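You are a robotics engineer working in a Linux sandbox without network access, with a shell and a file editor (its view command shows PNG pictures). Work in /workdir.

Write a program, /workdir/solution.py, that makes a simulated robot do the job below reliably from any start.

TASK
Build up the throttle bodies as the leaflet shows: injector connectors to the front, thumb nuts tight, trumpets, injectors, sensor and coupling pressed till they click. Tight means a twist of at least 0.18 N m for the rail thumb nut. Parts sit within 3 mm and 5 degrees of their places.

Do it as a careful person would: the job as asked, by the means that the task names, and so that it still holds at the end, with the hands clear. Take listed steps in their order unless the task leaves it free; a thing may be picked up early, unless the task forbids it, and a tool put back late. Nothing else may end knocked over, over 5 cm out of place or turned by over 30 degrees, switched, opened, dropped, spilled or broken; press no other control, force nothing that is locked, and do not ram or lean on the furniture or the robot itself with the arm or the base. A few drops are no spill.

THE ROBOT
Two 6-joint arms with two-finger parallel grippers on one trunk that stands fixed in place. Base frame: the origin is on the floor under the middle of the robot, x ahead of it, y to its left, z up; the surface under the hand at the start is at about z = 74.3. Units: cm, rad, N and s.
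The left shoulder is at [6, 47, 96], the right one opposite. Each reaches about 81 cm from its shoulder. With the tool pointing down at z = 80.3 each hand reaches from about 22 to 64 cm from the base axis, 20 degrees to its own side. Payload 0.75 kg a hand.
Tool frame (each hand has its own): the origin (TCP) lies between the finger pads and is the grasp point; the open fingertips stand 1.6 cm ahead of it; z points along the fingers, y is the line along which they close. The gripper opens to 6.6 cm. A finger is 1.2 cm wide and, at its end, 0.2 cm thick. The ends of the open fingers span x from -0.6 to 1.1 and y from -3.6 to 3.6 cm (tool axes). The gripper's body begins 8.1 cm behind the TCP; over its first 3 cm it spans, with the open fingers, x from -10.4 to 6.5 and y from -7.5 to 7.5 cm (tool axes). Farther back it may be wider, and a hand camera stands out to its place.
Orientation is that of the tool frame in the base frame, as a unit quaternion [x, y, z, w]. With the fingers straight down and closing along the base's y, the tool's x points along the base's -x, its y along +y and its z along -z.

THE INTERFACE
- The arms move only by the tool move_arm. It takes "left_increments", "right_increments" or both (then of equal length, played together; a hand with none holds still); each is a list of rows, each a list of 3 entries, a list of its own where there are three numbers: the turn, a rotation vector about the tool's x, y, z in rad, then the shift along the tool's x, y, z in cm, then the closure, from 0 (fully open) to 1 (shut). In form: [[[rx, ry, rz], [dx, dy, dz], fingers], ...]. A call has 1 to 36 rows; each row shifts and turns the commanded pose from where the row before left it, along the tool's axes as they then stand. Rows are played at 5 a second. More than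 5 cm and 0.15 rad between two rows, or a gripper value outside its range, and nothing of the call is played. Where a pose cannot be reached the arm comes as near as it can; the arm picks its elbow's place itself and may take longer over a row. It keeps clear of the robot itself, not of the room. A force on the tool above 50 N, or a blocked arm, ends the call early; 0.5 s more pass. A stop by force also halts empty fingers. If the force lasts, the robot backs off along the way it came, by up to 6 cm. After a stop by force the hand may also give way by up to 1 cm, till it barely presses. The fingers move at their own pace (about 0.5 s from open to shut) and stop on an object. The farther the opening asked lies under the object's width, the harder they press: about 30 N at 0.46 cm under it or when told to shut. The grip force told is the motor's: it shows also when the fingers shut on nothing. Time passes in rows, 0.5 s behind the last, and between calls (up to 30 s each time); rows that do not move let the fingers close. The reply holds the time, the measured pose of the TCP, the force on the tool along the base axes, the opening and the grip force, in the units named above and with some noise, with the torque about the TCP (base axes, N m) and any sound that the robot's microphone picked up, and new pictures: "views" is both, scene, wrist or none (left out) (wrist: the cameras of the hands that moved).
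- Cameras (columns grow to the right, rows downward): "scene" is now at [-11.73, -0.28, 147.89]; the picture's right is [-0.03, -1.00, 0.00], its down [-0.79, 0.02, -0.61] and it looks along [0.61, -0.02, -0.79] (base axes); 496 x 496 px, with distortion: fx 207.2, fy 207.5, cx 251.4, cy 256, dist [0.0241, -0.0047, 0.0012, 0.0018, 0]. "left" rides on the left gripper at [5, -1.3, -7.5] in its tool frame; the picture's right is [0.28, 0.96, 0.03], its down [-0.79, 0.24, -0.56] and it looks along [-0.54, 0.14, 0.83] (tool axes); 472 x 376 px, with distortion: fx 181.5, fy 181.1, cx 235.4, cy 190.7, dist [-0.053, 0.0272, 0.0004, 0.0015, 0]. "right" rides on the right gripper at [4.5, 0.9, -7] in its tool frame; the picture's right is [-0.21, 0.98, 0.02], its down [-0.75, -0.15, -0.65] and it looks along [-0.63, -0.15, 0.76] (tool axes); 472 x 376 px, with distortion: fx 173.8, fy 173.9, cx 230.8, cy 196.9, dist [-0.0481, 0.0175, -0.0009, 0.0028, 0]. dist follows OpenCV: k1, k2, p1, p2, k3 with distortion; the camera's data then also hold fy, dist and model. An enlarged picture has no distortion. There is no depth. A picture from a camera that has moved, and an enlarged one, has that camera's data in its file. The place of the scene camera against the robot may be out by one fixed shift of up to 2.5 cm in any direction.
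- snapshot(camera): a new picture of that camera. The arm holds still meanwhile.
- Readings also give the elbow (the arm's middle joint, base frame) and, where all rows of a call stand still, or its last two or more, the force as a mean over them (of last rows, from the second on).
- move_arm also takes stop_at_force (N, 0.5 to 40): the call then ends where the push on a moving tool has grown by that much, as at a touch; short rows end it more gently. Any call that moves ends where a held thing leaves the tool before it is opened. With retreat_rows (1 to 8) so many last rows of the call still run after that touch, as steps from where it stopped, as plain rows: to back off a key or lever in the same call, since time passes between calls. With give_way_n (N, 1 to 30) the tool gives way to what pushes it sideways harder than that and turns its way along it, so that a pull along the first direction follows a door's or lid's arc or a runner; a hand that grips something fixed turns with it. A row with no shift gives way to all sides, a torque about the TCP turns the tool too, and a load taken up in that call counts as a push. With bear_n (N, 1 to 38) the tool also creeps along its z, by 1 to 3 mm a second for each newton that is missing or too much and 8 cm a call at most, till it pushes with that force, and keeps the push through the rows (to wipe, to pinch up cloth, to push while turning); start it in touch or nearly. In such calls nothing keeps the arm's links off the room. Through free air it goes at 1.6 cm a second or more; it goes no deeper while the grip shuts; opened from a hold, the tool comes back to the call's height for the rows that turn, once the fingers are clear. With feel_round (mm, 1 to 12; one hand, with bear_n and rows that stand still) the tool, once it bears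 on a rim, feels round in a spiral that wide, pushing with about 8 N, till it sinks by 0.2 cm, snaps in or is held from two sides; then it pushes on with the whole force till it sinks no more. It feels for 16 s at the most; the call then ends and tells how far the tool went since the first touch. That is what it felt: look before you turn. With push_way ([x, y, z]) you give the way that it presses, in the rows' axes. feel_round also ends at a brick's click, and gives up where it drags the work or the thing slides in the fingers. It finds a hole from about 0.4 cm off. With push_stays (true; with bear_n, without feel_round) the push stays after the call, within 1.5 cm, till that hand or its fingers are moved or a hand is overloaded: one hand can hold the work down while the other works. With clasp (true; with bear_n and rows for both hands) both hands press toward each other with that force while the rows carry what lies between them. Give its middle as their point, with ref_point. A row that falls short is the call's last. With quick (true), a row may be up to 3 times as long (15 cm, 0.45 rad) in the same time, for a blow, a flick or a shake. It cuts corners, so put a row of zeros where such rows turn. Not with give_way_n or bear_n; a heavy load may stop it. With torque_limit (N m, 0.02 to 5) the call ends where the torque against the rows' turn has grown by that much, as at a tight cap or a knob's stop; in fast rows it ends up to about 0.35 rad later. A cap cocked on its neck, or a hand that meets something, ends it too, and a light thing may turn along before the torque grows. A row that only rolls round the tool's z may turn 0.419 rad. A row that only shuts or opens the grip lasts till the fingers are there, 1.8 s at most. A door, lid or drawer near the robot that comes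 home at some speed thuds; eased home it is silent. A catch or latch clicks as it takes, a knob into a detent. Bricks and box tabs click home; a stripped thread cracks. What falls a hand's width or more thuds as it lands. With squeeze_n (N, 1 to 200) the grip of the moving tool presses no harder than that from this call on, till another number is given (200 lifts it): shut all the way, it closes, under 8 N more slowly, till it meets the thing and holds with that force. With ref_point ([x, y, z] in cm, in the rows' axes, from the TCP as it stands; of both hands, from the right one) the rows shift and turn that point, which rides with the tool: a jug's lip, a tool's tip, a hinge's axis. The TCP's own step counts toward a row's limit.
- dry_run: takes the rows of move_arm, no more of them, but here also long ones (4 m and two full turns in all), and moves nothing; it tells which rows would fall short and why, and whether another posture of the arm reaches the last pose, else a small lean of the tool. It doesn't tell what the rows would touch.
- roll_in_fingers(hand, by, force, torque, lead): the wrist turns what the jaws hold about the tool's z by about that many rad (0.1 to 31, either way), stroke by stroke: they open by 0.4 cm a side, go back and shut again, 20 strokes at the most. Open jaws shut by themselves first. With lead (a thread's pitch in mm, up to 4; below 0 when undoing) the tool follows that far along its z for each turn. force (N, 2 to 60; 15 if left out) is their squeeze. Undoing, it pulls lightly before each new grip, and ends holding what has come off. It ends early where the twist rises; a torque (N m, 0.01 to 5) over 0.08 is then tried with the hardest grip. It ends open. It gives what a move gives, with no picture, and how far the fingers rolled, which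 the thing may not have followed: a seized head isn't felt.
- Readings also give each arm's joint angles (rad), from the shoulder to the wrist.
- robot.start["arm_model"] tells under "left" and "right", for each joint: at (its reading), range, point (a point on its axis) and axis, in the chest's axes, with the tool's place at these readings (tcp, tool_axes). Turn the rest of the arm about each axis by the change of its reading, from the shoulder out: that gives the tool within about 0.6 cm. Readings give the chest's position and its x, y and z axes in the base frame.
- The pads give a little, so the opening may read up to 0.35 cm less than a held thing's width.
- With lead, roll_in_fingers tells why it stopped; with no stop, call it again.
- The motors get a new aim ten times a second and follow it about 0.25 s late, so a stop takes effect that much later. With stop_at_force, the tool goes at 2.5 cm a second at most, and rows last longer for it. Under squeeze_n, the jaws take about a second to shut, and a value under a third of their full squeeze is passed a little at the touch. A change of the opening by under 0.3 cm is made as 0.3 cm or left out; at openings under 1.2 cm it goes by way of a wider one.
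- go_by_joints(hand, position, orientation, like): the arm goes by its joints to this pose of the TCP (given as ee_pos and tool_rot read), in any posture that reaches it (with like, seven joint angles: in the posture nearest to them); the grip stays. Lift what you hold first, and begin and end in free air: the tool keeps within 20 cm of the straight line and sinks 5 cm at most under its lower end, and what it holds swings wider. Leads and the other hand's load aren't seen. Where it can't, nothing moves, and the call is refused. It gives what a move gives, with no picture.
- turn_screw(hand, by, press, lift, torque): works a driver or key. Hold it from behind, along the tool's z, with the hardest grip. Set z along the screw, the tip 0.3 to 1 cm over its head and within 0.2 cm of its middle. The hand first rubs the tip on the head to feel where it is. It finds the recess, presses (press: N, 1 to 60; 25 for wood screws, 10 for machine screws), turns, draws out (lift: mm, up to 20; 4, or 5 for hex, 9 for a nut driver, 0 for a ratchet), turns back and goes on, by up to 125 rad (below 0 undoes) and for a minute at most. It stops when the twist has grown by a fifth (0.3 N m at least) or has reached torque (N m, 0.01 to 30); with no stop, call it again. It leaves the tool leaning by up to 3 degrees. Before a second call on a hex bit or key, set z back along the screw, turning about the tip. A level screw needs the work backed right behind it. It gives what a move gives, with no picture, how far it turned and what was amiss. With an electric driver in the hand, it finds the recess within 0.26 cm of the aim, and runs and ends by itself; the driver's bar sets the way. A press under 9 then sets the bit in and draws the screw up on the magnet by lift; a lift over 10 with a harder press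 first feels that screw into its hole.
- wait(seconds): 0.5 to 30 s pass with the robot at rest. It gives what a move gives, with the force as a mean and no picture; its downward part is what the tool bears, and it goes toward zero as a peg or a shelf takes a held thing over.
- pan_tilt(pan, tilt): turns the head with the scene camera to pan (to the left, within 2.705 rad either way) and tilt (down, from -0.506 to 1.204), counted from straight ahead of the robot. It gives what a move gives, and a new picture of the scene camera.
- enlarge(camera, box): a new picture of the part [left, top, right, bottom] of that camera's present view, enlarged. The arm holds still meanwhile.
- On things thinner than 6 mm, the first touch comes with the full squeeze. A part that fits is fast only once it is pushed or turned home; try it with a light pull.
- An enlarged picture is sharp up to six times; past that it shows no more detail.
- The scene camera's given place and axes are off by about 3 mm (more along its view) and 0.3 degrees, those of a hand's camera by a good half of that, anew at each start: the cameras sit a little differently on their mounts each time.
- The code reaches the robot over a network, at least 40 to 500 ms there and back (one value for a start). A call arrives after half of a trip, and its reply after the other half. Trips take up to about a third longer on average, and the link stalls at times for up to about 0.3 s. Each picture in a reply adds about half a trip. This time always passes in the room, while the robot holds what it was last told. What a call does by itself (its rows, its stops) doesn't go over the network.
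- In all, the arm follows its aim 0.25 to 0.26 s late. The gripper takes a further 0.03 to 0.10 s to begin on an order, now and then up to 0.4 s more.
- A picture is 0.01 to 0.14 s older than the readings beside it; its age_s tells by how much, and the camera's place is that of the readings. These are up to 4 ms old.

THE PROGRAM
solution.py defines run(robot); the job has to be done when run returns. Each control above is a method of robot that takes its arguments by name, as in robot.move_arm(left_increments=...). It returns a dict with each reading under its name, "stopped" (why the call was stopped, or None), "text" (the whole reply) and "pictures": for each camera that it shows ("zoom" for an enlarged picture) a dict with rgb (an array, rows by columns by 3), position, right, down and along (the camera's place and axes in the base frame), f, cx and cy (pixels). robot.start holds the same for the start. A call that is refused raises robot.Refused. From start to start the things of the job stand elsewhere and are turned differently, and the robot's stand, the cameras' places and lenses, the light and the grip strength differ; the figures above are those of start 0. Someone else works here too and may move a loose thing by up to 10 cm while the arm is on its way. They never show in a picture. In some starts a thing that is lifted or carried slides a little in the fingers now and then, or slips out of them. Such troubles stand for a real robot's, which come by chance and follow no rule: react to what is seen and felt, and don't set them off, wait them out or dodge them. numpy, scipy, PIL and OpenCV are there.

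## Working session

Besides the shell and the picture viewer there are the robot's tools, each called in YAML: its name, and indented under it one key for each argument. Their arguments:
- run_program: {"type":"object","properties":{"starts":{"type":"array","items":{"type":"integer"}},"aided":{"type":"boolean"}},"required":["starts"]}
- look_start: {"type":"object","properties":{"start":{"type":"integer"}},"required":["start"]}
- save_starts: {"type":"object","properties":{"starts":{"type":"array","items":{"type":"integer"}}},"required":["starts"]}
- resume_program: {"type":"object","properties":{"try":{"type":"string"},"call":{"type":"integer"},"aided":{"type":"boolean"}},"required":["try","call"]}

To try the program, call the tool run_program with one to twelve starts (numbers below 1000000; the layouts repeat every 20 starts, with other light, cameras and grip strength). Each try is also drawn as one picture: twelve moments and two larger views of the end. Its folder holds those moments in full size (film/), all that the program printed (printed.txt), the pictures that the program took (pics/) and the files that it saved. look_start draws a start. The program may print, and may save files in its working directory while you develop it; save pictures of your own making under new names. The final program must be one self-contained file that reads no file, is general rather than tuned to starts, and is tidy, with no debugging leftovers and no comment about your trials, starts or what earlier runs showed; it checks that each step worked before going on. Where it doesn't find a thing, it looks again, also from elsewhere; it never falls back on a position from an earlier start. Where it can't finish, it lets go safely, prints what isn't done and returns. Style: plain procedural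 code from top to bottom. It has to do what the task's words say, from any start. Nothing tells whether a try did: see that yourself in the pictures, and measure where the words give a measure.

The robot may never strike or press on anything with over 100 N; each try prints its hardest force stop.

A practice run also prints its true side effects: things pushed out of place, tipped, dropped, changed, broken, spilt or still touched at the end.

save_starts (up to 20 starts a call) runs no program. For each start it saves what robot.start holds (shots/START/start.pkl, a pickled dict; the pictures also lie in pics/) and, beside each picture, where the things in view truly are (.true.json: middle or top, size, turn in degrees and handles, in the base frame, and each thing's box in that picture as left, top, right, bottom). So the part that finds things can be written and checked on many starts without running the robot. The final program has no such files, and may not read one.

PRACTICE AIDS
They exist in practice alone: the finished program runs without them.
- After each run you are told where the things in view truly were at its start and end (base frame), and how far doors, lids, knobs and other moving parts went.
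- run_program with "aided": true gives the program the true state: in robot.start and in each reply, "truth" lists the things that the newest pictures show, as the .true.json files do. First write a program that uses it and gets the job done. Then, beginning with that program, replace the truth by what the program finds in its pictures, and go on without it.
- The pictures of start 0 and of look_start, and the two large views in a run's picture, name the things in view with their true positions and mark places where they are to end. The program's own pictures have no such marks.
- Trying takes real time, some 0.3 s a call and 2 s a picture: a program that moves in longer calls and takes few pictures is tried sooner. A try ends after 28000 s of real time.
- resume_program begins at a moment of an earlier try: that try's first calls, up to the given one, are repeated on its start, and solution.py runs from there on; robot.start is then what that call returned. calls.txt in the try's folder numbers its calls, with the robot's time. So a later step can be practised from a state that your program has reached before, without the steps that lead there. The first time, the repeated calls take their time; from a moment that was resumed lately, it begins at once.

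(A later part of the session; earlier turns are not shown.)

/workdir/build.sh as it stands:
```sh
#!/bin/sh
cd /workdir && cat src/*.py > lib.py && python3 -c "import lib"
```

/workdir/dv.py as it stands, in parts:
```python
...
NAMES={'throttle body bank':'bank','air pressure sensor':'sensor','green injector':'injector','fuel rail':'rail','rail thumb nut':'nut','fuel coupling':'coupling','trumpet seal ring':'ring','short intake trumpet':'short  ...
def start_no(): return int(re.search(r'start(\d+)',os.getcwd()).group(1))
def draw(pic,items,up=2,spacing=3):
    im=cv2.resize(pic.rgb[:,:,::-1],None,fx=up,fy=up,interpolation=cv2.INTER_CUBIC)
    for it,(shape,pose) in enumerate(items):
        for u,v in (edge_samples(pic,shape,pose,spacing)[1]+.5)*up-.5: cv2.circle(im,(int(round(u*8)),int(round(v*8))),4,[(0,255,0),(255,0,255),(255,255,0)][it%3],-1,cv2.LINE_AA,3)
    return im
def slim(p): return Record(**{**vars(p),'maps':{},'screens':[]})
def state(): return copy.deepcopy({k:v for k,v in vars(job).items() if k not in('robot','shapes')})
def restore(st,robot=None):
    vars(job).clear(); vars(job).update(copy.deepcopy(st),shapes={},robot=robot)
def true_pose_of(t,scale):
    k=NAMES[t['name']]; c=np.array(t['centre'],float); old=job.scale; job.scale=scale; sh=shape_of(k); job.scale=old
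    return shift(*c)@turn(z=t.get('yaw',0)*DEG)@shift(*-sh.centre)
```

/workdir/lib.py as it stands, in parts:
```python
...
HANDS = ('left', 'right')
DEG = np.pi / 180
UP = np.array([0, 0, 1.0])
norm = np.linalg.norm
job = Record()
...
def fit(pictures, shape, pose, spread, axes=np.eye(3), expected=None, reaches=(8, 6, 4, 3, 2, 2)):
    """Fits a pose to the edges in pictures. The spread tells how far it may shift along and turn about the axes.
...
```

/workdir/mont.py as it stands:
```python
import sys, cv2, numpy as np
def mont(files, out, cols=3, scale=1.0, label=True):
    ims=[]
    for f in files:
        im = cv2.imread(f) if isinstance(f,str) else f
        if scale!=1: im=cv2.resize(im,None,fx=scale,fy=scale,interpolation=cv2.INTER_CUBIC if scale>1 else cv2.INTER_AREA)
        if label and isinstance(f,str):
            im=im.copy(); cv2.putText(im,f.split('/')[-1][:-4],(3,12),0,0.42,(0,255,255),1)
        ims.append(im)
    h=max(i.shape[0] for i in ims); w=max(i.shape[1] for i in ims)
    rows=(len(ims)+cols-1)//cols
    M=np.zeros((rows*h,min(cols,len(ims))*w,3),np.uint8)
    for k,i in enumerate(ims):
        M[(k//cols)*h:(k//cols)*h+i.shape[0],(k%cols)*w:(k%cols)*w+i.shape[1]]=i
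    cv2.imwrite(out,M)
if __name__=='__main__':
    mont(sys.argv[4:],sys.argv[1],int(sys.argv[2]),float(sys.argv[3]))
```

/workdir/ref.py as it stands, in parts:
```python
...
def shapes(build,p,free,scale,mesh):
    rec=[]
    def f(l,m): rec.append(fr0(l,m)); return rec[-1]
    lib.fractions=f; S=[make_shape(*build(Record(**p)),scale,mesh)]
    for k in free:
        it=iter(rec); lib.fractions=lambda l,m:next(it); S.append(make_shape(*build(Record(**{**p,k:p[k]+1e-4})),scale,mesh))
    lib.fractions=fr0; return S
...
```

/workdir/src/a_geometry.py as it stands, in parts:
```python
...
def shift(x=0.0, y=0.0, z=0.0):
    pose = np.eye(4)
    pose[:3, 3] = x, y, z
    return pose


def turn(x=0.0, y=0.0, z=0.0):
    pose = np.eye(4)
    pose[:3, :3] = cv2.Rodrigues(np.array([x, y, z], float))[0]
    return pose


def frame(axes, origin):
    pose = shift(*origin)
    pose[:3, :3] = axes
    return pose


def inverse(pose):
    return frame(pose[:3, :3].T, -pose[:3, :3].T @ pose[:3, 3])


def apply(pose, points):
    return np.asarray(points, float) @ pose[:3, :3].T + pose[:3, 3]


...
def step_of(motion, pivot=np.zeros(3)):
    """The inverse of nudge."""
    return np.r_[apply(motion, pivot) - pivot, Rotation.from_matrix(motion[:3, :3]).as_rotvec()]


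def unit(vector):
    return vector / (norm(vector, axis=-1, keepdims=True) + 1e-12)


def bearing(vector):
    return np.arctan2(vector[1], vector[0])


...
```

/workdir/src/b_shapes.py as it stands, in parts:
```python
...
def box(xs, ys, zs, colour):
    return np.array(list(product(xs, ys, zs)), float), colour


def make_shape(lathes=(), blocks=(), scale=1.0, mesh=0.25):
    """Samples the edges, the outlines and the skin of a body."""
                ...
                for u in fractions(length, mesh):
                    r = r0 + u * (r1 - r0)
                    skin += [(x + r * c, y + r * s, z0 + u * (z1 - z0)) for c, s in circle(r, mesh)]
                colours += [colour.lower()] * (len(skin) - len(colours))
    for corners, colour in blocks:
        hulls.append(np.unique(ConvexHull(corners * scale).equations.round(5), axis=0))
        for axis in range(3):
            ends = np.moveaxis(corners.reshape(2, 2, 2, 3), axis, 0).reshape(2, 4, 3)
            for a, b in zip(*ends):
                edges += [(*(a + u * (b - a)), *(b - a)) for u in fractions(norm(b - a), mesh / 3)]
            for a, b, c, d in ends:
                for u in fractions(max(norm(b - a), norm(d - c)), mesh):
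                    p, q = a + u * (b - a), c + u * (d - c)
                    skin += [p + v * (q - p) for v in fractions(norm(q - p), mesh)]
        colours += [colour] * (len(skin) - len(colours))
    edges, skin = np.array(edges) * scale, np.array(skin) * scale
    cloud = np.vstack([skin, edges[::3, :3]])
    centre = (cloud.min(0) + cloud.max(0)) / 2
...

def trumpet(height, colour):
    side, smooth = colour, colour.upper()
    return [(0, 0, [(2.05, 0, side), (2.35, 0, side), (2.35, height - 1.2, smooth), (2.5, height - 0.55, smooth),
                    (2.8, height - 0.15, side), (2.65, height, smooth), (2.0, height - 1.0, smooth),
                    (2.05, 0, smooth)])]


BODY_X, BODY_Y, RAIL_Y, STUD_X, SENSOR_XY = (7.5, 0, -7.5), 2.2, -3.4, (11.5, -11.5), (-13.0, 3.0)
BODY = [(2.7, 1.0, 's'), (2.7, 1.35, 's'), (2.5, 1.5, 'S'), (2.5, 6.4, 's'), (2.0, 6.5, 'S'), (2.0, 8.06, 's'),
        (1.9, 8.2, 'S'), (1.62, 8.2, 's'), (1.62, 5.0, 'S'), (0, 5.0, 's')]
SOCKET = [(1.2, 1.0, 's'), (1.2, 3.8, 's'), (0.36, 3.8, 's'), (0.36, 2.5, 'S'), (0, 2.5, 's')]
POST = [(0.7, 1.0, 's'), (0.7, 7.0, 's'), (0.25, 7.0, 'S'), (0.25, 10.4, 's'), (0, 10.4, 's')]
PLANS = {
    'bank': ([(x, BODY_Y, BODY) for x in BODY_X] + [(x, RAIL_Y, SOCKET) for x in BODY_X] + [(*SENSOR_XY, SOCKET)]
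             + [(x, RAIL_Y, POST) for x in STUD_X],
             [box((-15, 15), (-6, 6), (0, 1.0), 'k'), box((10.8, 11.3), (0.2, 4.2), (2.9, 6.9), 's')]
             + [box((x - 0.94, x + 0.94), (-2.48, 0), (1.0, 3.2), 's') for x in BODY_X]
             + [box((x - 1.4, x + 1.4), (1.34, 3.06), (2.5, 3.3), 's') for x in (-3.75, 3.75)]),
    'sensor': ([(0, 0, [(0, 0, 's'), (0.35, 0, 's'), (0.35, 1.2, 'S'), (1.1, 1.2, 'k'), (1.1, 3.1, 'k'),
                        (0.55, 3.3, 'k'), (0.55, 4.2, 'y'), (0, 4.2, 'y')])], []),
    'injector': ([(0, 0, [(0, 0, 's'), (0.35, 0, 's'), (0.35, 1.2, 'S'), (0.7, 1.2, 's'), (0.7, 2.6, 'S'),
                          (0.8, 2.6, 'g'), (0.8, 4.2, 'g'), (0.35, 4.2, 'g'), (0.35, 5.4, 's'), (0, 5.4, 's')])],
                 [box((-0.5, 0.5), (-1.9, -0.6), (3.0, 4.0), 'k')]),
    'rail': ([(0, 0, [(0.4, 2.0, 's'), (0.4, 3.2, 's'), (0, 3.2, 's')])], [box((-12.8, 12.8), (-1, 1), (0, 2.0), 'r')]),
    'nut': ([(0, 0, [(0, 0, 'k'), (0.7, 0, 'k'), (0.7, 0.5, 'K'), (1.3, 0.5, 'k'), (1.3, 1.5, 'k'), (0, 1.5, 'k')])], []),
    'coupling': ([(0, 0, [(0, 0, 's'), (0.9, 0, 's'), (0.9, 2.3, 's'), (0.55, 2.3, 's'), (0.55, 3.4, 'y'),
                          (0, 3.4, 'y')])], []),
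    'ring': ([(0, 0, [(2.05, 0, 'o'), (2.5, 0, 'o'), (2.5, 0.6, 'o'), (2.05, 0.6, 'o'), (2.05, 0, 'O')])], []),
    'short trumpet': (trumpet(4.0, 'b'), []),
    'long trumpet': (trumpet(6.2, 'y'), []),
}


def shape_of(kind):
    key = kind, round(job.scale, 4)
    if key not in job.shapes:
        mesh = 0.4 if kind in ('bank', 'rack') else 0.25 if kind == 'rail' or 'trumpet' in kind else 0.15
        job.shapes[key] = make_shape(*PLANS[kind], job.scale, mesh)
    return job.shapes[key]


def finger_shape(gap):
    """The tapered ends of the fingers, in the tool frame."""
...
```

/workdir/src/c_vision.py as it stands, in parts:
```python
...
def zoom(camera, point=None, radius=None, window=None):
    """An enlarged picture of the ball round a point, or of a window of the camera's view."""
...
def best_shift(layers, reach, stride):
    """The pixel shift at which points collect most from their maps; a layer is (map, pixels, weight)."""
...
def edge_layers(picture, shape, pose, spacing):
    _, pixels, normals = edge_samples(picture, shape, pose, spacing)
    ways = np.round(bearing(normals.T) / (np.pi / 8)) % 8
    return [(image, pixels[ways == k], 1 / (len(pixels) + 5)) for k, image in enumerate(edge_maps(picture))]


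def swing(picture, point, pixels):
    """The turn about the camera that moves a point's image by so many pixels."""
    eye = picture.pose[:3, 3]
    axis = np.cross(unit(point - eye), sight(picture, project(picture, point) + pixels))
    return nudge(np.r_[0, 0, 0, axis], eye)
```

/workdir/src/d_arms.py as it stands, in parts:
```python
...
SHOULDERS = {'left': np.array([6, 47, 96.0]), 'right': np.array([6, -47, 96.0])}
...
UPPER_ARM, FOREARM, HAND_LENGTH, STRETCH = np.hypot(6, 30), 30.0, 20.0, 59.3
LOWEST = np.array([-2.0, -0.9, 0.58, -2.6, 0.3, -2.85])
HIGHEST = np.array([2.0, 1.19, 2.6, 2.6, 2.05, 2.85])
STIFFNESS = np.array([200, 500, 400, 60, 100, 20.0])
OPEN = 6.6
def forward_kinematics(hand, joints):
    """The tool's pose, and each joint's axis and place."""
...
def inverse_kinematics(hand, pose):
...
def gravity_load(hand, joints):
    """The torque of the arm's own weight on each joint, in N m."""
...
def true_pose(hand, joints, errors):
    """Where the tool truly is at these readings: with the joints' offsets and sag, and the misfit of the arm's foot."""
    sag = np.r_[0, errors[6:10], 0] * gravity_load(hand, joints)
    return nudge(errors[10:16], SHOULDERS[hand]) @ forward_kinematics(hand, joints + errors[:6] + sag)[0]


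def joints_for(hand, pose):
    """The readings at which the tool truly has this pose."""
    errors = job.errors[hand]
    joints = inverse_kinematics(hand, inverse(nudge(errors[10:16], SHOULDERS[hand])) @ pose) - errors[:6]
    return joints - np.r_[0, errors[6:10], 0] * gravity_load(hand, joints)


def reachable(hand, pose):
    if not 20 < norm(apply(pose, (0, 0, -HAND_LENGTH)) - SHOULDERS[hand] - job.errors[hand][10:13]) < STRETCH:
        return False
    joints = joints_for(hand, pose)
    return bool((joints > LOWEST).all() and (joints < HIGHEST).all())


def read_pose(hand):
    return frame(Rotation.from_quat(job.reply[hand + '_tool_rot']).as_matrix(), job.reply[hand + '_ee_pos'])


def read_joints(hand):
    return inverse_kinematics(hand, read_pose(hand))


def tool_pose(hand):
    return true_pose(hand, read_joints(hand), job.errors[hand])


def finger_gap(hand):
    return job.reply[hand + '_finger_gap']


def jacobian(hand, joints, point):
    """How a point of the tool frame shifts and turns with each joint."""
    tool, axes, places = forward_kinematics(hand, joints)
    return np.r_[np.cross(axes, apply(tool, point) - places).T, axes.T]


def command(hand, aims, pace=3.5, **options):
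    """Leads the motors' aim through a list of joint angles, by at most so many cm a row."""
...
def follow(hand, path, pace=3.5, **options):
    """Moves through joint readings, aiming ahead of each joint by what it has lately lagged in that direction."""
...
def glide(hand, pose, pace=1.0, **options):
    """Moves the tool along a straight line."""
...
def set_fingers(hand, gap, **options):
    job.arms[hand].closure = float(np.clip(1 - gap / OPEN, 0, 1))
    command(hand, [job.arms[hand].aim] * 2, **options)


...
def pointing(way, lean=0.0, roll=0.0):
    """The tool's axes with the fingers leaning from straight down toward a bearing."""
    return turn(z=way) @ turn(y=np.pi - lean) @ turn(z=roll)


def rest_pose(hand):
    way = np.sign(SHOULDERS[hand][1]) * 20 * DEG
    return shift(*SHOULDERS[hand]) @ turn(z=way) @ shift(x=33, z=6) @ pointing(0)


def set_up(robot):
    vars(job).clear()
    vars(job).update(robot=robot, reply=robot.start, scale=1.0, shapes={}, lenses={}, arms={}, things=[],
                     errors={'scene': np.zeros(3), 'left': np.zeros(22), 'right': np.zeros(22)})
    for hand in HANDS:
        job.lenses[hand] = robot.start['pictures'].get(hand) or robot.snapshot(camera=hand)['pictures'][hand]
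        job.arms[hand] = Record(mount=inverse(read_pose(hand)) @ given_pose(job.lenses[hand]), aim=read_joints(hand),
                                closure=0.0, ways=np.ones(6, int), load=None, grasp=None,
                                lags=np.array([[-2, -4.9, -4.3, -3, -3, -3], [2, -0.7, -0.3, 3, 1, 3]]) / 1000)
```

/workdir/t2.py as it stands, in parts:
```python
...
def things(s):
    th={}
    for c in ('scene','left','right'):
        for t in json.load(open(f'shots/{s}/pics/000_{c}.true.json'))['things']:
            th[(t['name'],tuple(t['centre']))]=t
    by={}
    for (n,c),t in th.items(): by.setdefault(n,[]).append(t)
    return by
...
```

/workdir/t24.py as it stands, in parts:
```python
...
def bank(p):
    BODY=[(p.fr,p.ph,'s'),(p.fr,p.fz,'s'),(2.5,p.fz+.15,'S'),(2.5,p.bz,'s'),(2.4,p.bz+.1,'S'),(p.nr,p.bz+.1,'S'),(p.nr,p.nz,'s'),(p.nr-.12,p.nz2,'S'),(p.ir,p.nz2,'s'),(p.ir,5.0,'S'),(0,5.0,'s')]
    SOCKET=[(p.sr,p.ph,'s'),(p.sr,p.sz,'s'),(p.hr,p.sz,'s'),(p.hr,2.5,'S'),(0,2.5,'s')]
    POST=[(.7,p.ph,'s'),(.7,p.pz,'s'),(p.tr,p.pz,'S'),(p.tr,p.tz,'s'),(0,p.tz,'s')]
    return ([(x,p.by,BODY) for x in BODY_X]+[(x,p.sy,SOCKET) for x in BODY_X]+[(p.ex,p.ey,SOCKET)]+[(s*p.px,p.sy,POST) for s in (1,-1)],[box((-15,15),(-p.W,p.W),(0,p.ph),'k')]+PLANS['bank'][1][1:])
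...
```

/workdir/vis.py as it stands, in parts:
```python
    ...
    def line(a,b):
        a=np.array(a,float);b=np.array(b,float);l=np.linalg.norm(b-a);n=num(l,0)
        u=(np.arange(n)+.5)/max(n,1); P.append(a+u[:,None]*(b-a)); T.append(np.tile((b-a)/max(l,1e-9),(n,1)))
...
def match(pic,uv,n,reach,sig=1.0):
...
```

```bash
cd /workdir && python3 - <<'E'
import re
s=open('src/b_shapes.py').read()
a=s.index('def trumpet('); b=s.index('def shape_of')
s=s[:a]+'''def trumpet(height, colour):
    smooth = colour.upper()
    return [(0, 0, [(2.05, 0, colour), (2.3, 0, colour), (2.3, height - 1.2, smooth), (2.42, height - 0.6, smooth),
                    (2.6, height - 0.2, smooth), (2.8, height - 0.2, colour), (2.8, height - 0.1, smooth),
                    (2.6, height, colour), (1.7, height - 1.0, smooth), (1.7, 1.0, colour), (2.05, 1.0, smooth),
                    (2.05, 0, smooth)])]


BODY_X, BODY_Y, RAIL_Y, STUD_X, SENSOR_XY = (7.5, 0, -7.5), 2.2, -3.4, (11.5, -11.5), (-13.0, 3.0)
BODY = [(2.68, 1.0, 's'), (2.68, 1.32, 's'), (2.5, 1.5, 'S'), (2.5, 6.42, 's'), (2.4, 6.52, 'S'), (1.98, 6.52, 'S'),
        (1.98, 8.07, 's'), (1.86, 8.2, 'S'), (1.62, 8.2, 's'), (1.62, 5.0, 'S'), (0, 5.0, 's')]
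SOCKET = [(1.21, 1.0, 's'), (1.21, 3.8, 's'), (0.36, 3.8, 's'), (0.36, 2.5, 'S'), (0, 2.5, 's')]
POST = [(0.7, 1.0, 's'), (0.7, 7.0, 's'), (0.23, 7.0, 'S'), (0.23, 10.4, 's'), (0, 10.4, 's')]
PLANS = {
    'bank': ([(x, BODY_Y, BODY) for x in BODY_X] + [(x, RAIL_Y, SOCKET) for x in BODY_X] + [(*SENSOR_XY, SOCKET)]
             + [(x, RAIL_Y, POST) for x in STUD_X],
             [box((-15, 15), (-5.96, 5.96), (0, 1.0), 'k'), box((10.8, 11.3), (0.2, 4.2), (2.9, 6.9), 'S')]
             + [box((x - 0.94, x + 0.94), (-2.48, 0), (1.0, 3.2), 's') for x in BODY_X]
             + [box((x - 1.4, x + 1.4), (1.34, 3.06), (2.5, 3.3), 's') for x in (-3.75, 3.75)]),
    'rack': ([], [box((-9.6, 9.6), (-1.8, 1.8), (0.35, 1.8), 'w'), box((-11, 11), (-1.7, 1.7), (0, 0.3), 'k')]),
    'sensor': ([(0, 0, [(0, 0, 's'), (0.33, 0, 's'), (0.33, 1.2, 'S'), (1.1, 1.2, 'k'), (1.1, 3.2, 'k'),
                        (0.9, 3.4, 'k'), (0.6, 3.4, 'k'), (0.6, 4.1, 'y'), (0.5, 4.2, 'y'), (0, 4.2, 'y')])], []),
    'injector': ([(0, 0, [(0, 0, 's'), (0.33, 0, 's'), (0.33, 1.2, 'S'), (0.8, 1.2, 's'), (0.8, 2.4, 's'),
                          (0.8, 4.1, 'g'), (0.7, 4.2, 'g'), (0.45, 4.2, 'g'), (0.45, 4.75, 's'), (0.45, 4.97, 'o'),
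                          (0.45, 5.24, 's'), (0.3, 5.4, 's'), (0, 5.4, 's')])],
                 [box((-0.57, 0.57), (-1.9, -0.6), (2.83, 3.75), 'k')]),
    'rail': ([(0, 0, [(0.4, 2.0, 's'), (0.4, 3.1, 's'), (0.29, 3.2, 's'), (0, 3.2, 's')])]
             + [(x, 0, [(0.35, 2.01, 's'), (0, 2.01, 's')]) for x in STUD_X],
             [box((-12.78, 12.78), (-1, 1), (0, 2.0), 'r')]),
    'nut': ([(0, 0, [(0.33, 0, 'k'), (0.75, 0, 'k'), (0.75, 0.5, 'K'), (1.27, 0.5, 'k'), (1.27, 1.37, 'k'),
                     (1.0, 1.5, 'k'), (0.33, 1.5, 'k'), (0.33, 0, 'K')])], []),
    'coupling': ([(0, 0, [(0, 0, 's'), (0.42, 0, 'k'), (0.9, 0, 's'), (0.9, 0.37, 's'), (0.9, 1.15, 'k'),
                          (0.9, 2.28, 's'), (0.79, 2.4, 's'), (0.54, 2.4, 's'), (0.54, 3.24, 'y'), (0.39, 3.4, 'y'),
                          (0, 3.4, 'y')])], []),
    'ring': ([(0, 0, [(2.05, 0, 'o'), (2.52, 0, 'o'), (2.52, 0.69, 'o'), (2.05, 0.69, 'o'), (2.05, 0, 'O')])], []),
    'short trumpet': (trumpet(4.0, 'b'), []),
    'long trumpet': (trumpet(6.2, 'y'), []),
}


'''+s[b:]
s=s.replace("""            for a, b in zip(*ends):
""","""            for a, b in zip(*ends) if colour.islower() else ():
""")
open('src/b_shapes.py','w').write(s)
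s=open('src/d_arms.py').read()
s=s.replace('''def read_joints(hand):
    return inverse_kinematics(hand, read_pose(hand))
''','''def read_joints(hand):
    """The joint angles that best suit the readings of the tool's pose and of the elbow's place."""
    pose = read_pose(hand)
    joints = inverse_kinematics(hand, pose)
    _, axes, places = forward_kinematics(hand, joints)
    elbow = np.cross(axes, places[2] - places).T * (1, 1, 0, 0, 0, 0)
    slopes = np.vstack([jacobian(hand, joints, np.zeros(3)) * np.c_[[1, 1, 1, 5, 5, 5]], elbow])
    return joints + np.linalg.lstsq(slopes, np.r_[np.zeros(6), job.reply[hand + '_elbow'] - places[2]], rcond=None)[0]
''').replace("[200, 500, 400, 60, 100, 20.0]","[180, 150, 250, 80, 110, 20.0]").replace("[[-2, -4.9, -4.3, -3, -3, -3], [2, -0.7, -0.3, 3, 1, 3]]","[[-2, -5.2, -3.4, -2, -1, -2], [2, -0.5, 0, 2, 1, 2]]")
open('src/d_arms.py','w').write(s)
E
cat > src/g_plan.py <<'E'
# ---------------------------------------------------------------- planning

# Per part: the heights at which it may be gripped, best first; how far the fingertips reach past that point; its
# width there; the opening that clears it; and how far above its seat it first meets the bank.
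PARTS = {
    'sensor': Record(grips=(2.4,), bite=0.7, width=2.2, opening=3.4, entry=1.2),
    'injector': Record(grips=(3.4, 1.9), bite=0.9, width=1.6, opening=2.8, entry=1.2),
    'rail': Record(grips=(1.1,), bite=0.8, width=2.0, opening=3.2, entry=3.4),
    'nut': Record(grips=(1.0,), bite=0.55, width=2.6, opening=3.8, entry=1.4),
    'coupling': Record(grips=(1.5,), bite=0.7, width=1.8, opening=3.0, entry=1.2),
    'ring': Record(grips=(0.45,), bite=0.3, width=5.04, opening=6.2, entry=1.7),
    'short trumpet': Record(grips=(2.2,), bite=0.8, width=4.6, opening=6.6, entry=1.0),
    'long trumpet': Record(grips=(4.4,), bite=0.8, width=4.6, opening=6.6, entry=1.0),
}
FINGERTIP = np.array([0.3, 0, 1.616])


def hand_cloud(gap):
    """Points on the fingers, then on the rest of the hand, in the tool frame."""
    gap = round(gap, 1)
    if ('hand', gap) not in job.shapes:
        blocks = [box((-2.6, 2.8), (side * (gap / 2 + 0.3), side * (gap / 2 + 2.3)), (-8, -3), 'k') for side in (1, -1)]
        blocks += [box((-3, 3), (-7.5, 7.5), (-10, -8.1), 'k'), box((-10.4, -3), (-2.6, 2.6), (-12, -8.1), 'k'),
                   box((3.3, 7), (-3, 3), (-10, -6.8), 'k'), box((-3, 3), (-3, 3), (-23, -10), 'k')]
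        job.shapes['hand', gap] = finger_shape(gap).cloud[::5], make_shape([], blocks, mesh=2.0).cloud
    return job.shapes['hand', gap]


def surroundings(*left_out):
    """A search tree of the skins of all things but these."""
    return cKDTree(np.vstack([apply(thing.pose, shape_of(thing.kind).cloud) for thing in job.things
                              if thing.pose is not None and not any(thing is other for other in left_out)]))


def distance(tree, points, limit=2.5):
    return min(limit, tree.query(points, distance_upper_bound=limit)[0].min())


def clearance(hand, pose, gap, tree, load=None):
    """How much room the hand has to spare: to the things, the table and the robot's deck."""
    fingers, body = (apply(pose, cloud) for cloud in hand_cloud(gap))
    if load is not None:
        fingers = np.vstack([fingers, apply(pose, load)])
    deck = np.vstack([fingers, body]) - SHOULDERS[hand] - job.errors[hand][10:13] - (13.5, 0, -12)
    return min(distance(tree, fingers), distance(tree, body, 3.3) - 0.8, body[:, 2].min() - job.table - 0.6,
               np.maximum(deck[:, 0], deck[:, 2]).min() - 0.8)


def raised(hand, pose, height):
    """The pose so much higher, and drawn in if the arm would not reach that."""
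    wrist = apply(pose, (0, 0, -HAND_LENGTH)) + height * UP - SHOULDERS[hand] - job.errors[hand][10:13]
    excess = norm(wrist[:2]) - np.sqrt(max((STRETCH + 0.4) ** 2 - wrist[2] ** 2, 0))
    return shift(*-max(excess, 0) * unit(wrist[:2]), height) @ pose


def travel(hand, pose):
    """Takes the hand and its load to a pose, over whatever lies between."""
    arm, start = job.arms[hand], tool_pose(hand)
    tree, gap = surroundings(arm.load), max(finger_gap(hand), OPEN * (1 - arm.closure))
    load = apply(inverse(arm.grasp), shape_of(arm.load.kind).cloud[::8]) if arm.load else None
    room = min([2.0] + [clearance(hand, end, gap, tree, load) - 0.2 for end in (start, pose)])
    for top in min(start[2, 3], pose[2, 3]) + np.arange(2, 24, 3):
        rise, fall = ([joints_for(hand, raised(hand, end, height))
                       for height in np.linspace(0, max(top - end[2, 3], 0), int(max(top - end[2, 3], 0) / 2.5 + 1.9))]
                      for end in (start, pose))
        count = int(max(abs(fall[-1] - rise[-1]) * (20, 20, 16, 10, 10, 9))) + 2
        path = rise[1:] + list(np.linspace(rise[-1], fall[-1], count)[1:]) + fall[-2::-1]
        if all(clearance(hand, true_pose(hand, joints, job.errors[hand]), gap, tree, load) > room for joints in path):
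            break
    follow(hand, np.clip(path, LOWEST - 0.1, HIGHEST + 0.02), pace=4.5)


def park(hand):
    if norm(step_of(inverse(rest_pose(hand)) @ tool_pose(hand))[:3]) > 4:
        travel(hand, rest_pose(hand))


def grasps(thing):
    """Ways to hold a part, as (tool pose in the part's frame, cost)."""
    part, up = PARTS[thing.kind], thing.pose[2, :3]
    if thing.kind == 'rail':
        ways = (0, 180)
    elif abs(up[2]) < 0.7:
        ways = bearing(up) / DEG + np.array([0, 180])
    elif thing.kind == 'injector':
        ways = [middle + offset for middle in (90, -90) for offset in (-30, -15, 0, 15, 30)]
    else:
        ways = range(0, 360, 15)
    leans = range(-16, 57, 8) if up[2] > 0.7 else range(-180, 180, 9)
    for (rank, height), x, way, lean in product(enumerate(part.grips), (-2.2, 2.2) if thing.kind == 'rail' else (0,),
                                                ways, leans):
        grasp = shift(x, 0, height * job.scale) @ pointing(way * DEG, lean * DEG) @ shift(*(part.bite * UP - FINGERTIP))
        tips = apply(thing.pose @ grasp, FINGERTIP + ((0.5, 0, 0), (-0.5, 0, 0)))[:, 2].min()
        foot = apply(thing.pose, shape_of(thing.kind).cloud)[:, 2].min()
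        yield shift(*up * max(0, foot + 0.15 - tips)) @ grasp, rank + (lean / 25) ** 2 + 0.3 * (lean < 0)


def posture_cost(hand, pose, gap, tree, known):
    """How awkward a tool pose is; infinite where the arm cannot take it."""
    key = hand, gap, (pose.round(2) + 0.0).tobytes()
    if key not in known:
        known[key] = np.inf
        if pose[2, 2] < -0.45 and reachable(hand, pose) and reachable(hand, shift(z=3) @ pose):
            room = clearance(hand, pose, gap, tree)
            if room > 0.25:
                span = norm(apply(pose, (0, 0, -HAND_LENGTH)) - SHOULDERS[hand] - job.errors[hand][10:13])
                known[key] = 0.6 / min(room, 1.5) ** 2 + max(0, span - 56) / 4 + (joints_for(hand, pose)[5] / 5) ** 2
    return known[key]


def plan(thing, goals, hands=HANDS):
    """The cheapest hand and grasp that take a part to one of these (pose, cost) goals, or None."""
    tree, known, best = surroundings(thing), {}, None
    opening = min(OPEN, PARTS[thing.kind].opening)
    for hand, (grasp, cost) in product(hands, grasps(thing)):
        cost += posture_cost(hand, thing.pose @ grasp, opening, tree, known)
        for goal, extra in goals:
            if cost + extra < (best.cost if best else np.inf):
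                total = cost + extra + posture_cost(hand, goal @ grasp, opening - 0.4, tree, known)
                if total < (best.cost if best else np.inf):
                    best = Record(hand=hand, grasp=grasp, goal=goal, cost=total)
    return best


E
cat > src/h_handle.py <<'E'
# ---------------------------------------------------------------- handling

def screen(picture, *left_out):
    """Tells a picture what may stand in the way: the other things and the camera's own fingers."""
    picture.screens = [(shape_of(thing.kind), thing.pose) for thing in job.things
                       if thing.pose is not None and not any(thing is other for other in left_out)]
    if picture.camera in HANDS:
        picture.screens.append((finger_shape(finger_gap(picture.camera) - 0.1), tool_pose(picture.camera)))
    return picture


def close_up(camera, thing, margin=0.6):
    shape = shape_of(thing.kind)
    return screen(zoom(camera, apply(thing.pose, shape.centre), shape.radius + margin), thing)


def track(picture, thing, reach, spread, axes=np.eye(3)):
    """Looks for a thing within so many cm of where it is thought to be; gives its pose and how well that suits."""
    shape = shape_of(thing.kind)
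    centre = apply(thing.pose, shape.centre)
    pixels, _ = best_shift(edge_layers(picture, shape, thing.pose, 8),
                           reach * picture.f / norm(centre - picture.pose[:3, 3]), 2)
    start = shift(*(apply(swing(picture, centre, pixels), centre) - centre)) @ thing.pose
    return fit([picture], shape, start, spread, axes, reaches=(12, 10, 8, 6, 4, 3, 3))[:2]


def move_bank(pose):
    for thing in job.things:
        if thing.seat is not None:
            thing.pose = pose @ thing.seat


def see_bank(camera):
    """Fits the bank afresh, as this camera has it."""
    pose, found = track(close_up(camera, job.bank), job.bank, 1.0, [0.5, 0.5, 0.5, 0.02, 0.02, 0.05])
    if found > 0.4:
        move_bank(pose)
    return found


def see_load(hand):
    """Fits the held part afresh, since it may have slid in the fingers."""
    arm, tool = job.arms[hand], tool_pose(hand)
    arm.load.pose = tool @ inverse(arm.grasp)
    pose, found = track(close_up(hand, arm.load), arm.load, 0.5, [0.2, 0.1, 0.2, 0.015, 0.06, 0.03], tool[:3, :3])
    arm.load.pose, arm.grasp = pose, inverse(pose) @ tool
    return found


def settle(hand, pose, point=FINGERTIP, within=0.04, slack=0.15):
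    """Brings a point of the tool to where this pose has it, sparing the shoulder and the elbow, which stick."""
    arm = job.arms[hand]
    for _ in range(6):
        tool = tool_pose(hand)
        error = step_of(pose @ inverse(tool), apply(tool, point))
        if norm(error[:2]) < within and abs(error[2]) < slack and norm(error[3:]) < 1.2 * DEG:
            break
        slopes = jacobian(hand, read_joints(hand), point)
        if abs(error[2]) > slack or norm(error[3:]) > 1.2 * DEG or norm(error[:2]) > 0.35:
            follow(hand, [joints_for(hand, pose)])
        else:
            weights = np.array([1, 1, 0.1, 3, 3, 3])
            step = np.linalg.lstsq(slopes * weights[:, None] * (1, 0, 0, 1, 1, 1), error * weights, rcond=None)[0]
            command(hand, [arm.aim + step] * 2)
    return error


def pick(thing, hand, grasp):
    """Takes a part: looks at it from above, grips it, lifts it and checks that it came along."""
    arm, part = job.arms[hand], PARTS[thing.kind]
    arm.closure = max(0.0, 1 - max(part.opening, 4.5) / OPEN)
    travel(hand, raised(hand, thing.pose @ grasp @ shift(z=-5), 1))
    thing.pose, found = track(close_up(hand, thing, 1.2), thing, 1.5, [0.4, 0.4, 0.4, 0.01, 0.01, 0.05])
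    arm.closure = max(0.0, 1 - part.opening / OPEN)
    glide(hand, thing.pose @ grasp @ shift(z=-3))
    settle(hand, thing.pose @ grasp @ shift(z=-3), within=0.1, slack=0.5)
    glide(hand, thing.pose @ grasp, 0.6)
    settle(hand, thing.pose @ grasp, within=0.06)
    set_fingers(hand, 0)
    arm.load, arm.grasp = thing, inverse(thing.pose) @ tool_pose(hand)
    glide(hand, shift(z=2.5) @ tool_pose(hand), 0.5)
    return see_load(hand)


E
./build.sh; cat >> dv.py <<'E'
LOG=dict(pics=[],states={},n=0,ims=[])
class Spy:
    def __init__(s,r,n0=0): s.r=r; s.start=r.start; s.Refused=r.Refused; LOG['n']=n0; s.truth=None
    def __getattr__(s,k):
        def f(**kw):
            LOG['n']+=1; r=getattr(s.r,k)(**kw)
            if r.get('truth'): s.truth=r['truth']
            ex={a:b for a,b in r.items() if a not in KEYS and not re.match('(left|right)_|.*allow',a)}
            if ex or r.get('stopped'): print('   #',LOG['n'],k,ex,r.get('stopped') or '')
            return r
        return f
KEYS={'stopped','text','t','pictures','truth','chest position','chest axes','head pan, tilt'}
def spy_track():
    t0=lib.track
    def t(pic,thing,*a,**k):
        p,q=t0(pic,thing,*a,**k); sh=shape_of(thing.kind); c=apply(thing.pose,sh.centre)
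        print('   see',LOG['n'],pic.camera,thing.kind,step_of(p@inverse(thing.pose),c)*[1,1,1,57.3,57.3,57.3],np.round(q,2))
        LOG['pics'].append(Record(n=LOG['n'],pic=slim(pic),kind=thing.kind,before=thing.pose,pose=p,gap=finger_gap(pic.camera) if pic.camera in HANDS else 0,tool=tool_pose(pic.camera) if pic.camera in HANDS else None,things=[(x.kind,x.pose) for x in job.things if x is not thing],args=(a,k),scale=job.scale))
        im=draw(pic,[(sh,p)],1,7); cv2.imwrite(f"v{LOG['n']:04d}.jpg",im if pic.camera=='scene' else im[::-1,::-1]); return p,q
    lib.track=t
def mark(name): LOG['states'][name]=(LOG['n'],state()); print('MARK',name,LOG['n'])
def dump(): pickle.dump(LOG,open('log.pkl','wb'))
def status(h,ref=None,tag=''):
    a=job.arms[h]; P=tool_pose(h)@inverse(a.grasp)
    print(tag,LOG['n'],step_of(P@inverse(ref),ref[:3,3])*[1,1,1,57.3,57.3,57.3],'F',np.round(job.reply.get(h+'_mean force',job.reply[h+'_contact_force'])),'gap',finger_gap(h),((a.aim-read_joints(h))*1000).round())
def from_truth(o):
    b=o['bank']; G=job.bank.pose@inverse(true_pose_of(b,job.scale)); job.bank.seat=np.eye(4); job.things=[job.bank]
    for t in o['truth']:
        k=NAMES.get(t['name'])
        if k and k!='bank':
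            P=true_pose_of(t,job.scale)
            if t.get('tilt',0)>60: P=P@shift(z=1.7)@turn(y=np.pi/2)@shift(z=-1.7)
            job.things.append(Record(kind=k,pose=G@P,seat=None))
    R=[t.pose for t in job.things if t.kind in('sensor','injector')]
    job.things.append(Record(kind='rack',pose=frame(R[0][:3,:3],np.mean([r[:3,3] for r in R],0)-[0,0,.6]),seat=None))
def of(k): return [t for t in job.things if t.kind==k]
E
cat > solution.py <<'E'
import sys; sys.path.insert(0,'/workdir')
from dv import *
def run(robot):
    st=start_no(); o=pickle.load(open(f'/workdir/runs/009_start{st}/out.pkl','rb')); robot=Spy(robot,49); restore(o['state'],robot); job.reply=robot.start; from_truth(o); spy_track()
    for h in HANDS: job.arms[h].lags=np.array([[-2, -5.2, -3.4, -2, -1, -2], [2, -0.5, 0, 2, 1, 2]])/1000
    try:
        for th,seat,spins in ((of('sensor')[0],(*SENSOR_XY,2.6),range(0,360,15)),(of('injector')[0],(-7.5,RAIL_Y,2.6),[0])):
            seat=shift(*np.array(seat)*job.scale); t0=time.process_time()
            p=plan(th,[(job.bank.pose@seat@turn(z=a*DEG),0) for a in spins]); h=p.hand; arm=job.arms[h]; print(h,p.cost,np.degrees(np.arccos(-p.grasp[2,2])),time.process_time()-t0)
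            seat=inverse(job.bank.pose)@p.goal
            P0=th.pose; lib.pick(th,h,p.grasp); status(h,P0,'lifted')
            travel(h,shift(z=3.5)@job.bank.pose@seat@arm.grasp); lib.see_load(h); lib.see_bank(h); mark(th.kind)
            for z in (2.2,1.6):
                G=job.bank.pose@seat; glide(h,shift(z=z)@G@arm.grasp); status(h,G,'glide'); settle(h,shift(z=z)@G@arm.grasp,inverse(arm.grasp)[:3,3]); status(h,G,'settle'); lib.see_load(h); lib.see_bank(h)
            G=job.bank.pose@seat;settle(h,shift(z=1.5)@G@arm.grasp,inverse(arm.grasp)[:3,3]); status(h,G,'settle')
            for z in (1.1,.7,.3,0): glide(h,shift(z=z)@G@arm.grasp); status(h,G,'down')
            a0=arm.aim; J=jacobian(h,read_joints(h),inverse(arm.grasp)[:3,3])[:3]/100
            for F in (5,10,15,20,25,30):
                command(h,[a0+J.T@[0,0,-F]/STIFFNESS]*4); status(h,G,f'push{F}')
                if 'click' in job.reply['text'] or job.reply[h+'_contact_force'][2]>38: break
            command(h,[a0]*2); lib.see_load(h); set_fingers(h,PARTS[th.kind].opening); arm.load=None; th.seat=seat; th.pose=G
            glide(h,tool_pose(h)@shift(z=-4)); lib.see_bank(h); lib.track(close_up(h,th),th,1,[.3,.3,.5,.05,.05,.1]); print([t for t in robot.truth if NAMES.get(t['name'])==th.kind and t['centre'][1]<15])
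        mark('end')
    finally: dump()
E
```

```text
(no output)
```

resume_program:
  try: "009_start18"
  call: 49
  aided: true

```text
start 18: the program crashed; ended at 172 s after 52 calls; force stops 0; side effects: none; picture: runs/012_start18/film.png
truly, at the start (base frame, cm): trumpet seal ring middle [36.2, -4.8, 73.6]; trumpet seal ring middle [31.4, -38.0, 73.6]; trumpet seal ring middle [68.7, -22.9, 73.6]; fuel rail middle [32.9, 37.2, 74.8], turned -180.0 degrees; short intake trumpet middle [59.7, -36.3, 75.2], turned 104.0 degrees; green injector middle [54.9, 27.4, 76.5], turned -84.0 degrees; long intake trumpet middle [56.3, -51.1, 76.3], turned 95.0 degrees; green injector middle [55.4, 22.6, 76.5], turned -84.0 degrees; short intake trumpet middle [54.6, -28.5, 75.2], turned -63.0 degrees; green injector middle [55.9, 17.8, 76.5], turned -84.0 degrees; air pressure sensor middle [55.0, 32.2, 75.9], turned -84.0 degrees; fuel coupling middle [40.7, 29.9, 74.1], turned 44.0 degrees; rail thumb nut middle [34.6, 15.2, 74.0], turned 48.0 degrees; rail thumb nut middle [44.6, 13.6, 74.0], turned 116.0 degrees; throttle body bank middle [52.6, -5.7, 78.4], turned -61.0 degrees
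truly, at the end (base frame, cm): trumpet seal ring middle [36.2, -4.8, 73.6]; trumpet seal ring middle [31.4, -38.0, 73.6]; trumpet seal ring middle [68.7, -22.9, 73.6]; fuel rail middle [32.9, 37.2, 74.8], turned -180.0 degrees; short intake trumpet middle [59.7, -36.3, 75.2], turned 104.0 degrees; green injector middle [54.9, 27.4, 76.5], turned -84.0 degrees; long intake trumpet middle [56.3, -51.1, 76.3], turned 95.0 degrees; green injector middle [55.4, 22.6, 76.5], turned -84.0 degrees; short intake trumpet middle [54.6, -28.5, 75.2], turned -63.0 degrees; green injector middle [55.9, 17.8, 76.5], turned -84.0 degrees; air pressure sensor middle [47.5, 15.1, 74.3], turned -166.0 degrees; fuel coupling middle [40.7, 29.9, 74.1], turned 44.0 degrees; rail thumb nut middle [34.6, 15.2, 74.0], turned 48.0 degrees; rail thumb nut middle [44.6, 13.6, 74.0], turned 116.0 degrees; throttle body bank middle [52.6, -5.7, 78.4], turned -61.0 degrees; throttle body leaflet middle [85.1, -8.5, 85.5], turned -87.0 degrees
 0.14 -0.11 -0.05] F [-6.  5.  2.] gap 2.05 [  4.  -6. -15.  -5.  -1.   5.]
settle 78 [0.03 0.1  1.35 0.42 0.61 0.04] F [ 1. -0.  2.] gap 2.05 [ -4. -23.  11.   2.  -8.  -1.]
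   # 79 enlarge {'3.84 times; it has an f, cx and cy of its own': ''} 
   see 79 left sensor [ 0.01  0.02  0.04  0.07 -0.04 -0.  ] 0.78
   # 80 enlarge {'1.05 times; it has an f, cx and cy of its own': ''} 
   see 80 left bank [ 0.04 -0.02  0.02 -0.06  0.06  0.03] 0.6
settle 86 [0.03 0.05 1.28 0.35 0.45 0.01] F [ 6. -6.  1.] gap 2.05 [  4. -26.  13.  -3. -10.   5.]
down 87 [ 0.04 -0.07  1.12 -0.02  0.39  0.04] F [ 14. -14.  -2.] gap 2.05 [  1. -66.  23.   3. -18.   1.]
down 88 [ 0.11 -0.04  1.07 -0.05  0.16  0.07] F [ 12. -12.   1.] gap 2.05 [  0. -58.  22.   5. -20.   2.]
down 89 [ 0.1  -0.03  1.06 -0.03 -0.    0.09] F [-2.  2.  1.] gap 2.05 [  1. -49.  20.   2. -23.   3.]
down 90 [ 0.38 -0.29  1.15 -0.44 -0.3  -0.02] F [ 6. -6. 20.] gap 2.05 [  0.  -6.  49.   4. -35.   1.]
push5 91 [ 0.37 -0.3   1.13 -0.67 -0.47  0.09] F [ 0.  1. 25.] gap 2.05 [  0.  21.  40.   4. -22.   2.]
push10 92 [ 0.39 -0.32  1.1  -0.73 -0.52  0.1 ] F [ 4. -5. 32.] gap 2.05 [  0.  41.  45.   3. -19.   2.]
push15 93 [ 0.35 -0.32  1.05 -0.76 -0.44  0.19] F [-10.  10.  32.] gap 2.05 [  0.  61.  50.   4. -18.   3.]
push20 94 [ 0.34 -0.34  0.99 -0.8  -0.45  0.2 ] F [-5.  4. 37.] gap 2.05 [  0.  81.  54.   4. -15.   3.]
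push25 95 [ 0.14  0.03  0.33 -0.16  0.2   0.22] F [-6.  7. 40.] gap 2.05 [ -2.  94.  51.   3. -14.   2.]
   # 97 enlarge {'3.83 times; it has an f, cx and cy of its own': ''} 
   see 97 left sensor [-0.23  0.11 -0.11  0.62  0.39 -0.01] 0.24
   # 100 enlarge {'1.17 times; it has an f, cx and cy of its own': ''} 
   see 100 left bank [-0.02 -0.02  0.03 -0.05 -0.01 -0.08] 0.71
   # 101 enlarge {'4.75 times; it has an f, cx and cy of its own': ''} 
   see 101 left sensor [-0.21  0.54 -0.81  1.48  0.42 -0.08] 0.47
[]
Traceback (most recent call last):
  File "solution.py", line 9, in run
    p=plan(th,[(job.bank.pose@seat@turn(z=a*DEG),0) for a in spins]); h=p.hand; arm=job.arms[h]; print(h,p.cost,np.degrees(np.arccos(-p.grasp[2,2])),time.process_time()-t0)
                                                                        ^^^^^^
AttributeError: 'NoneType' object has no attribute 'hand'
```

```bash
cd /workdir && sed -i "s/'(left|right)_|.\*allow'/'(left|right)_|.*allow|.*times; it'/" dv.py; grep -v '#' runs/012_start18/printed.txt | head -14; python3 mont.py tmp/a.png 4 0.7 runs/012_start18/v*.jpg
```

```text
left 4.336798185953892 0.0 0.43039583000000003
   see 51 left sensor [-0.09  0.09  0.14  0.41  0.24 -0.  ] 0.79
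   see 63 left sensor [-0.   -0.02  0.18  0.24  0.34  0.01] 0.81
lifted 63 [-0.11  0.15  2.43  0.76  0.56  0.13] F [ 2. -1. -5.] gap 2.05 [ -2. -52. -15.  -0.   9.   1.]
   see 66 left sensor [ 0.02  0.02  0.01 -0.14 -0.41  0.01] 0.79
   see 67 left bank [ 0.07 -0.04  0.07 -0.07  0.52  0.22] 0.64
MARK sensor 67
glide 68 [-0.13  0.1   2.2   0.21  0.21 -0.2 ] F [-10.  12.   1.] gap 2.05 [  2.  -2. -21.  -2.  -0.  -0.]
settle 69 [-0.   -0.01  2.1  -0.09  0.   -0.12] F [-12.  12.   0.] gap 2.05 [  2.  -5. -18.  -1.  -1.  -3.]
   see 70 left sensor [-0.   -0.   -0.01  0.13 -0.16  0.  ] 0.76
   see 71 left bank [-0.01  0.03 -0.    0.02  0.13 -0.05] 0.59
glide 72 [-0.03 -0.05  1.54  0.14 -0.11 -0.05] F [-6.  5.  2.] gap 2.05 [  4.  -6. -15.  -5.  -1.   5.]
settle 78 [0.03 0.1  1.35 0.42 0.61 0.04] F [ 1. -0.  2.] gap 2.05 [ -4. -23.  11.   2.  -8.  -1.]
   see 79 left sensor [ 0.01  0.02  0.04  0.07 -0.04 -0.  ] 0.78
```

View /workdir/tmp/a.png

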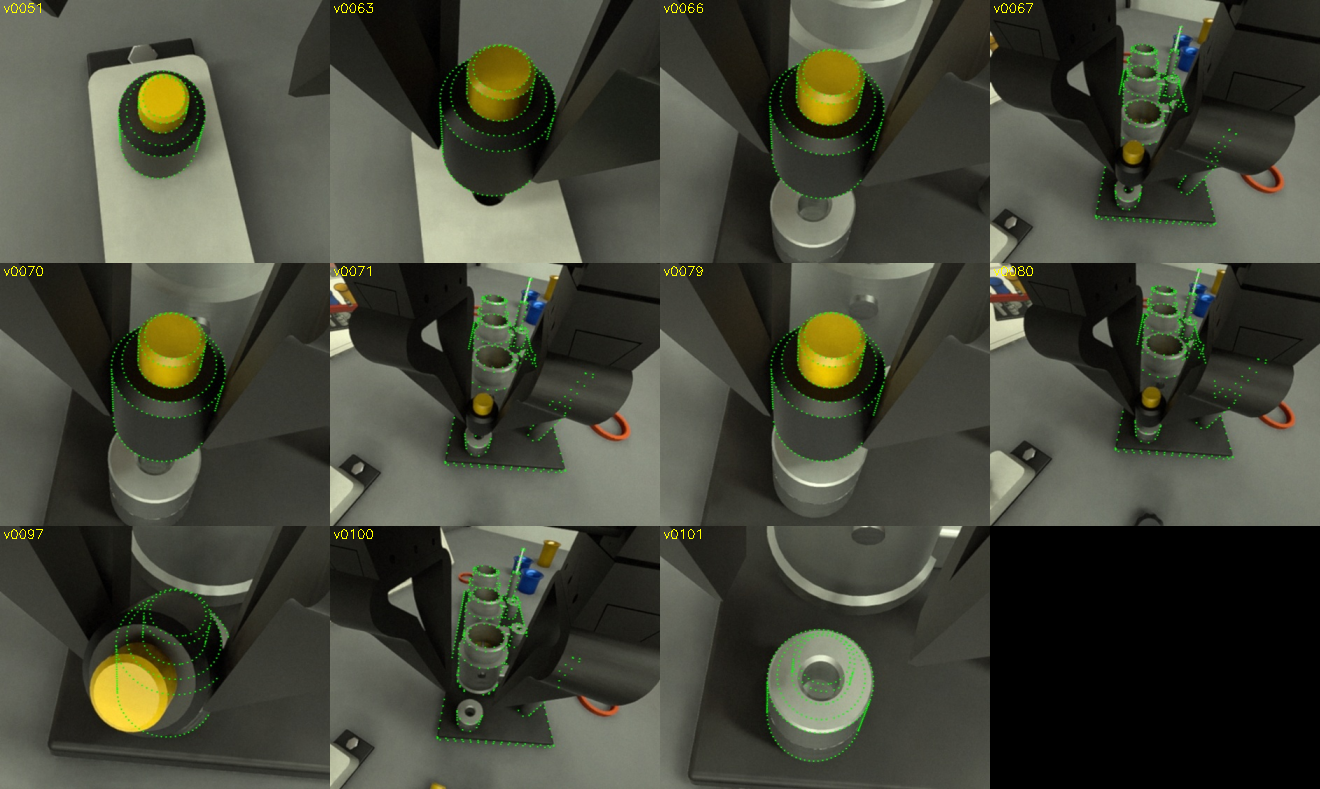

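```bash
cd /workdir && cp solution.py exp_insert.py && cat > solution.py <<'E'
import sys; sys.path.insert(0,'/workdir')
from dv import *
def run(robot):
    st=start_no(); o=pickle.load(open(f'/workdir/runs/009_start{st}/out.pkl','rb')); robot=Spy(robot,49); restore(o['state'],robot); job.reply=robot.start; X=[]
    h='left'
    for span in (48,58):
        T=shift(*SHOULDERS[h])@shift(span,0,-11)@pointing(0); q=inverse_kinematics(h,T); follow(h,[q]); a0=job.arms[h].aim.copy()
        for j,A in ((1,.05),(2,.05),(4,.012),(0,.012)):
            Y=[]
            for a in np.r_[np.linspace(0,1,6),1,1,np.linspace(1,-1,15)[1:],-1,-1,np.linspace(-1,1,15)[1:],0]:
                command(h,[a0+np.eye(6)[j]*a*A]*2); Y.append((job.arms[h].aim-q,read_joints(h)-q))
            X.append((span,j,np.array(Y),gravity_load(h,q)))
    pickle.dump(X,open('X.pkl','wb'))
    ims=[]
    for span,j,Y,g in X:
        im=np.full((300,420,3),255,np.uint8); k=140/abs(Y[:,0,j]).max(); P=lambda v:np.int32(np.c_[10+10*np.arange(len(v)),150-k*v])
        for y in np.arange(-.1,.1,.01): cv2.line(im,(0,int(150-k*y)),(420,int(150-k*y)),(225,225,225) if abs(y)>1e-6 else (120,120,120))
        cv2.polylines(im,[P(Y[:,0,j])],False,(0,0,0))
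        for i,c in zip((0,1,2,4),((200,0,200),(0,0,255),(0,160,0),(255,0,0))): cv2.polylines(im,[P(Y[:,1,i]-(0 if i==j else Y[0,1,i]))],False,c,1+(i==j))
        cv2.putText(im,f'{span} j{j} g={g[j]:.1f}',(3,14),0,.5,(0,0,0)); ims.append(im)
    mont(ims,'/workdir/tmp/a.png',4)
E
rm tmp/a.png
```

```text
(no output)
```

resume_program:
  try: "009_start18"
  call: 49

```text
start 18: the program ran to its end; ended at 483 s after 314 calls; force stops 0; side effects: none; picture: runs/013_start18/film.png
truly, at the start (base frame, cm): trumpet seal ring middle [36.2, -4.8, 73.6]; trumpet seal ring middle [31.4, -38.0, 73.6]; trumpet seal ring middle [68.7, -22.9, 73.6]; fuel rail middle [32.9, 37.2, 74.8], turned -180.0 degrees; short intake trumpet middle [59.7, -36.3, 75.2], turned 104.0 degrees; green injector middle [54.9, 27.4, 76.5], turned -84.0 degrees; long intake trumpet middle [56.3, -51.1, 76.3], turned 95.0 degrees; green injector middle [55.4, 22.6, 76.5], turned -84.0 degrees; short intake trumpet middle [54.6, -28.5, 75.2], turned -63.0 degrees; green injector middle [55.9, 17.8, 76.5], turned -84.0 degrees; air pressure sensor middle [55.0, 32.2, 75.9], turned -84.0 degrees; fuel coupling middle [40.7, 29.9, 74.1], turned 44.0 degrees; rail thumb nut middle [34.6, 15.2, 74.0], turned 48.0 degrees; rail thumb nut middle [44.6, 13.6, 74.0], turned 116.0 degrees; throttle body bank middle [52.6, -5.7, 78.4], turned -61.0 degrees
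truly, at the end (base frame, cm): trumpet seal ring middle [36.2, -4.8, 73.6]; trumpet seal ring middle [31.4, -38.0, 73.6]; trumpet seal ring middle [68.7, -22.9, 73.6]; fuel rail middle [32.9, 37.2, 74.8], turned -180.0 degrees; short intake trumpet middle [59.7, -36.3, 75.2], turned 104.0 degrees; green injector middle [54.9, 27.4, 76.5], turned -84.0 degrees; long intake trumpet middle [56.3, -51.1, 76.3], turned 95.0 degrees; green injector middle [55.4, 22.6, 76.5], turned -84.0 degrees; short intake trumpet middle [54.6, -28.5, 75.2], turned -63.0 degrees; green injector middle [55.9, 17.8, 76.5], turned -84.0 degrees; air pressure sensor middle [55.0, 32.2, 75.9], turned -84.0 degrees; fuel coupling middle [40.7, 29.9, 74.1], turned 44.0 degrees; rail thumb nut middle [34.6, 15.2, 74.0], turned 48.0 degrees; rail thumb nut middle [44.6, 13.6, 74.0], turned 116.0 degrees
```

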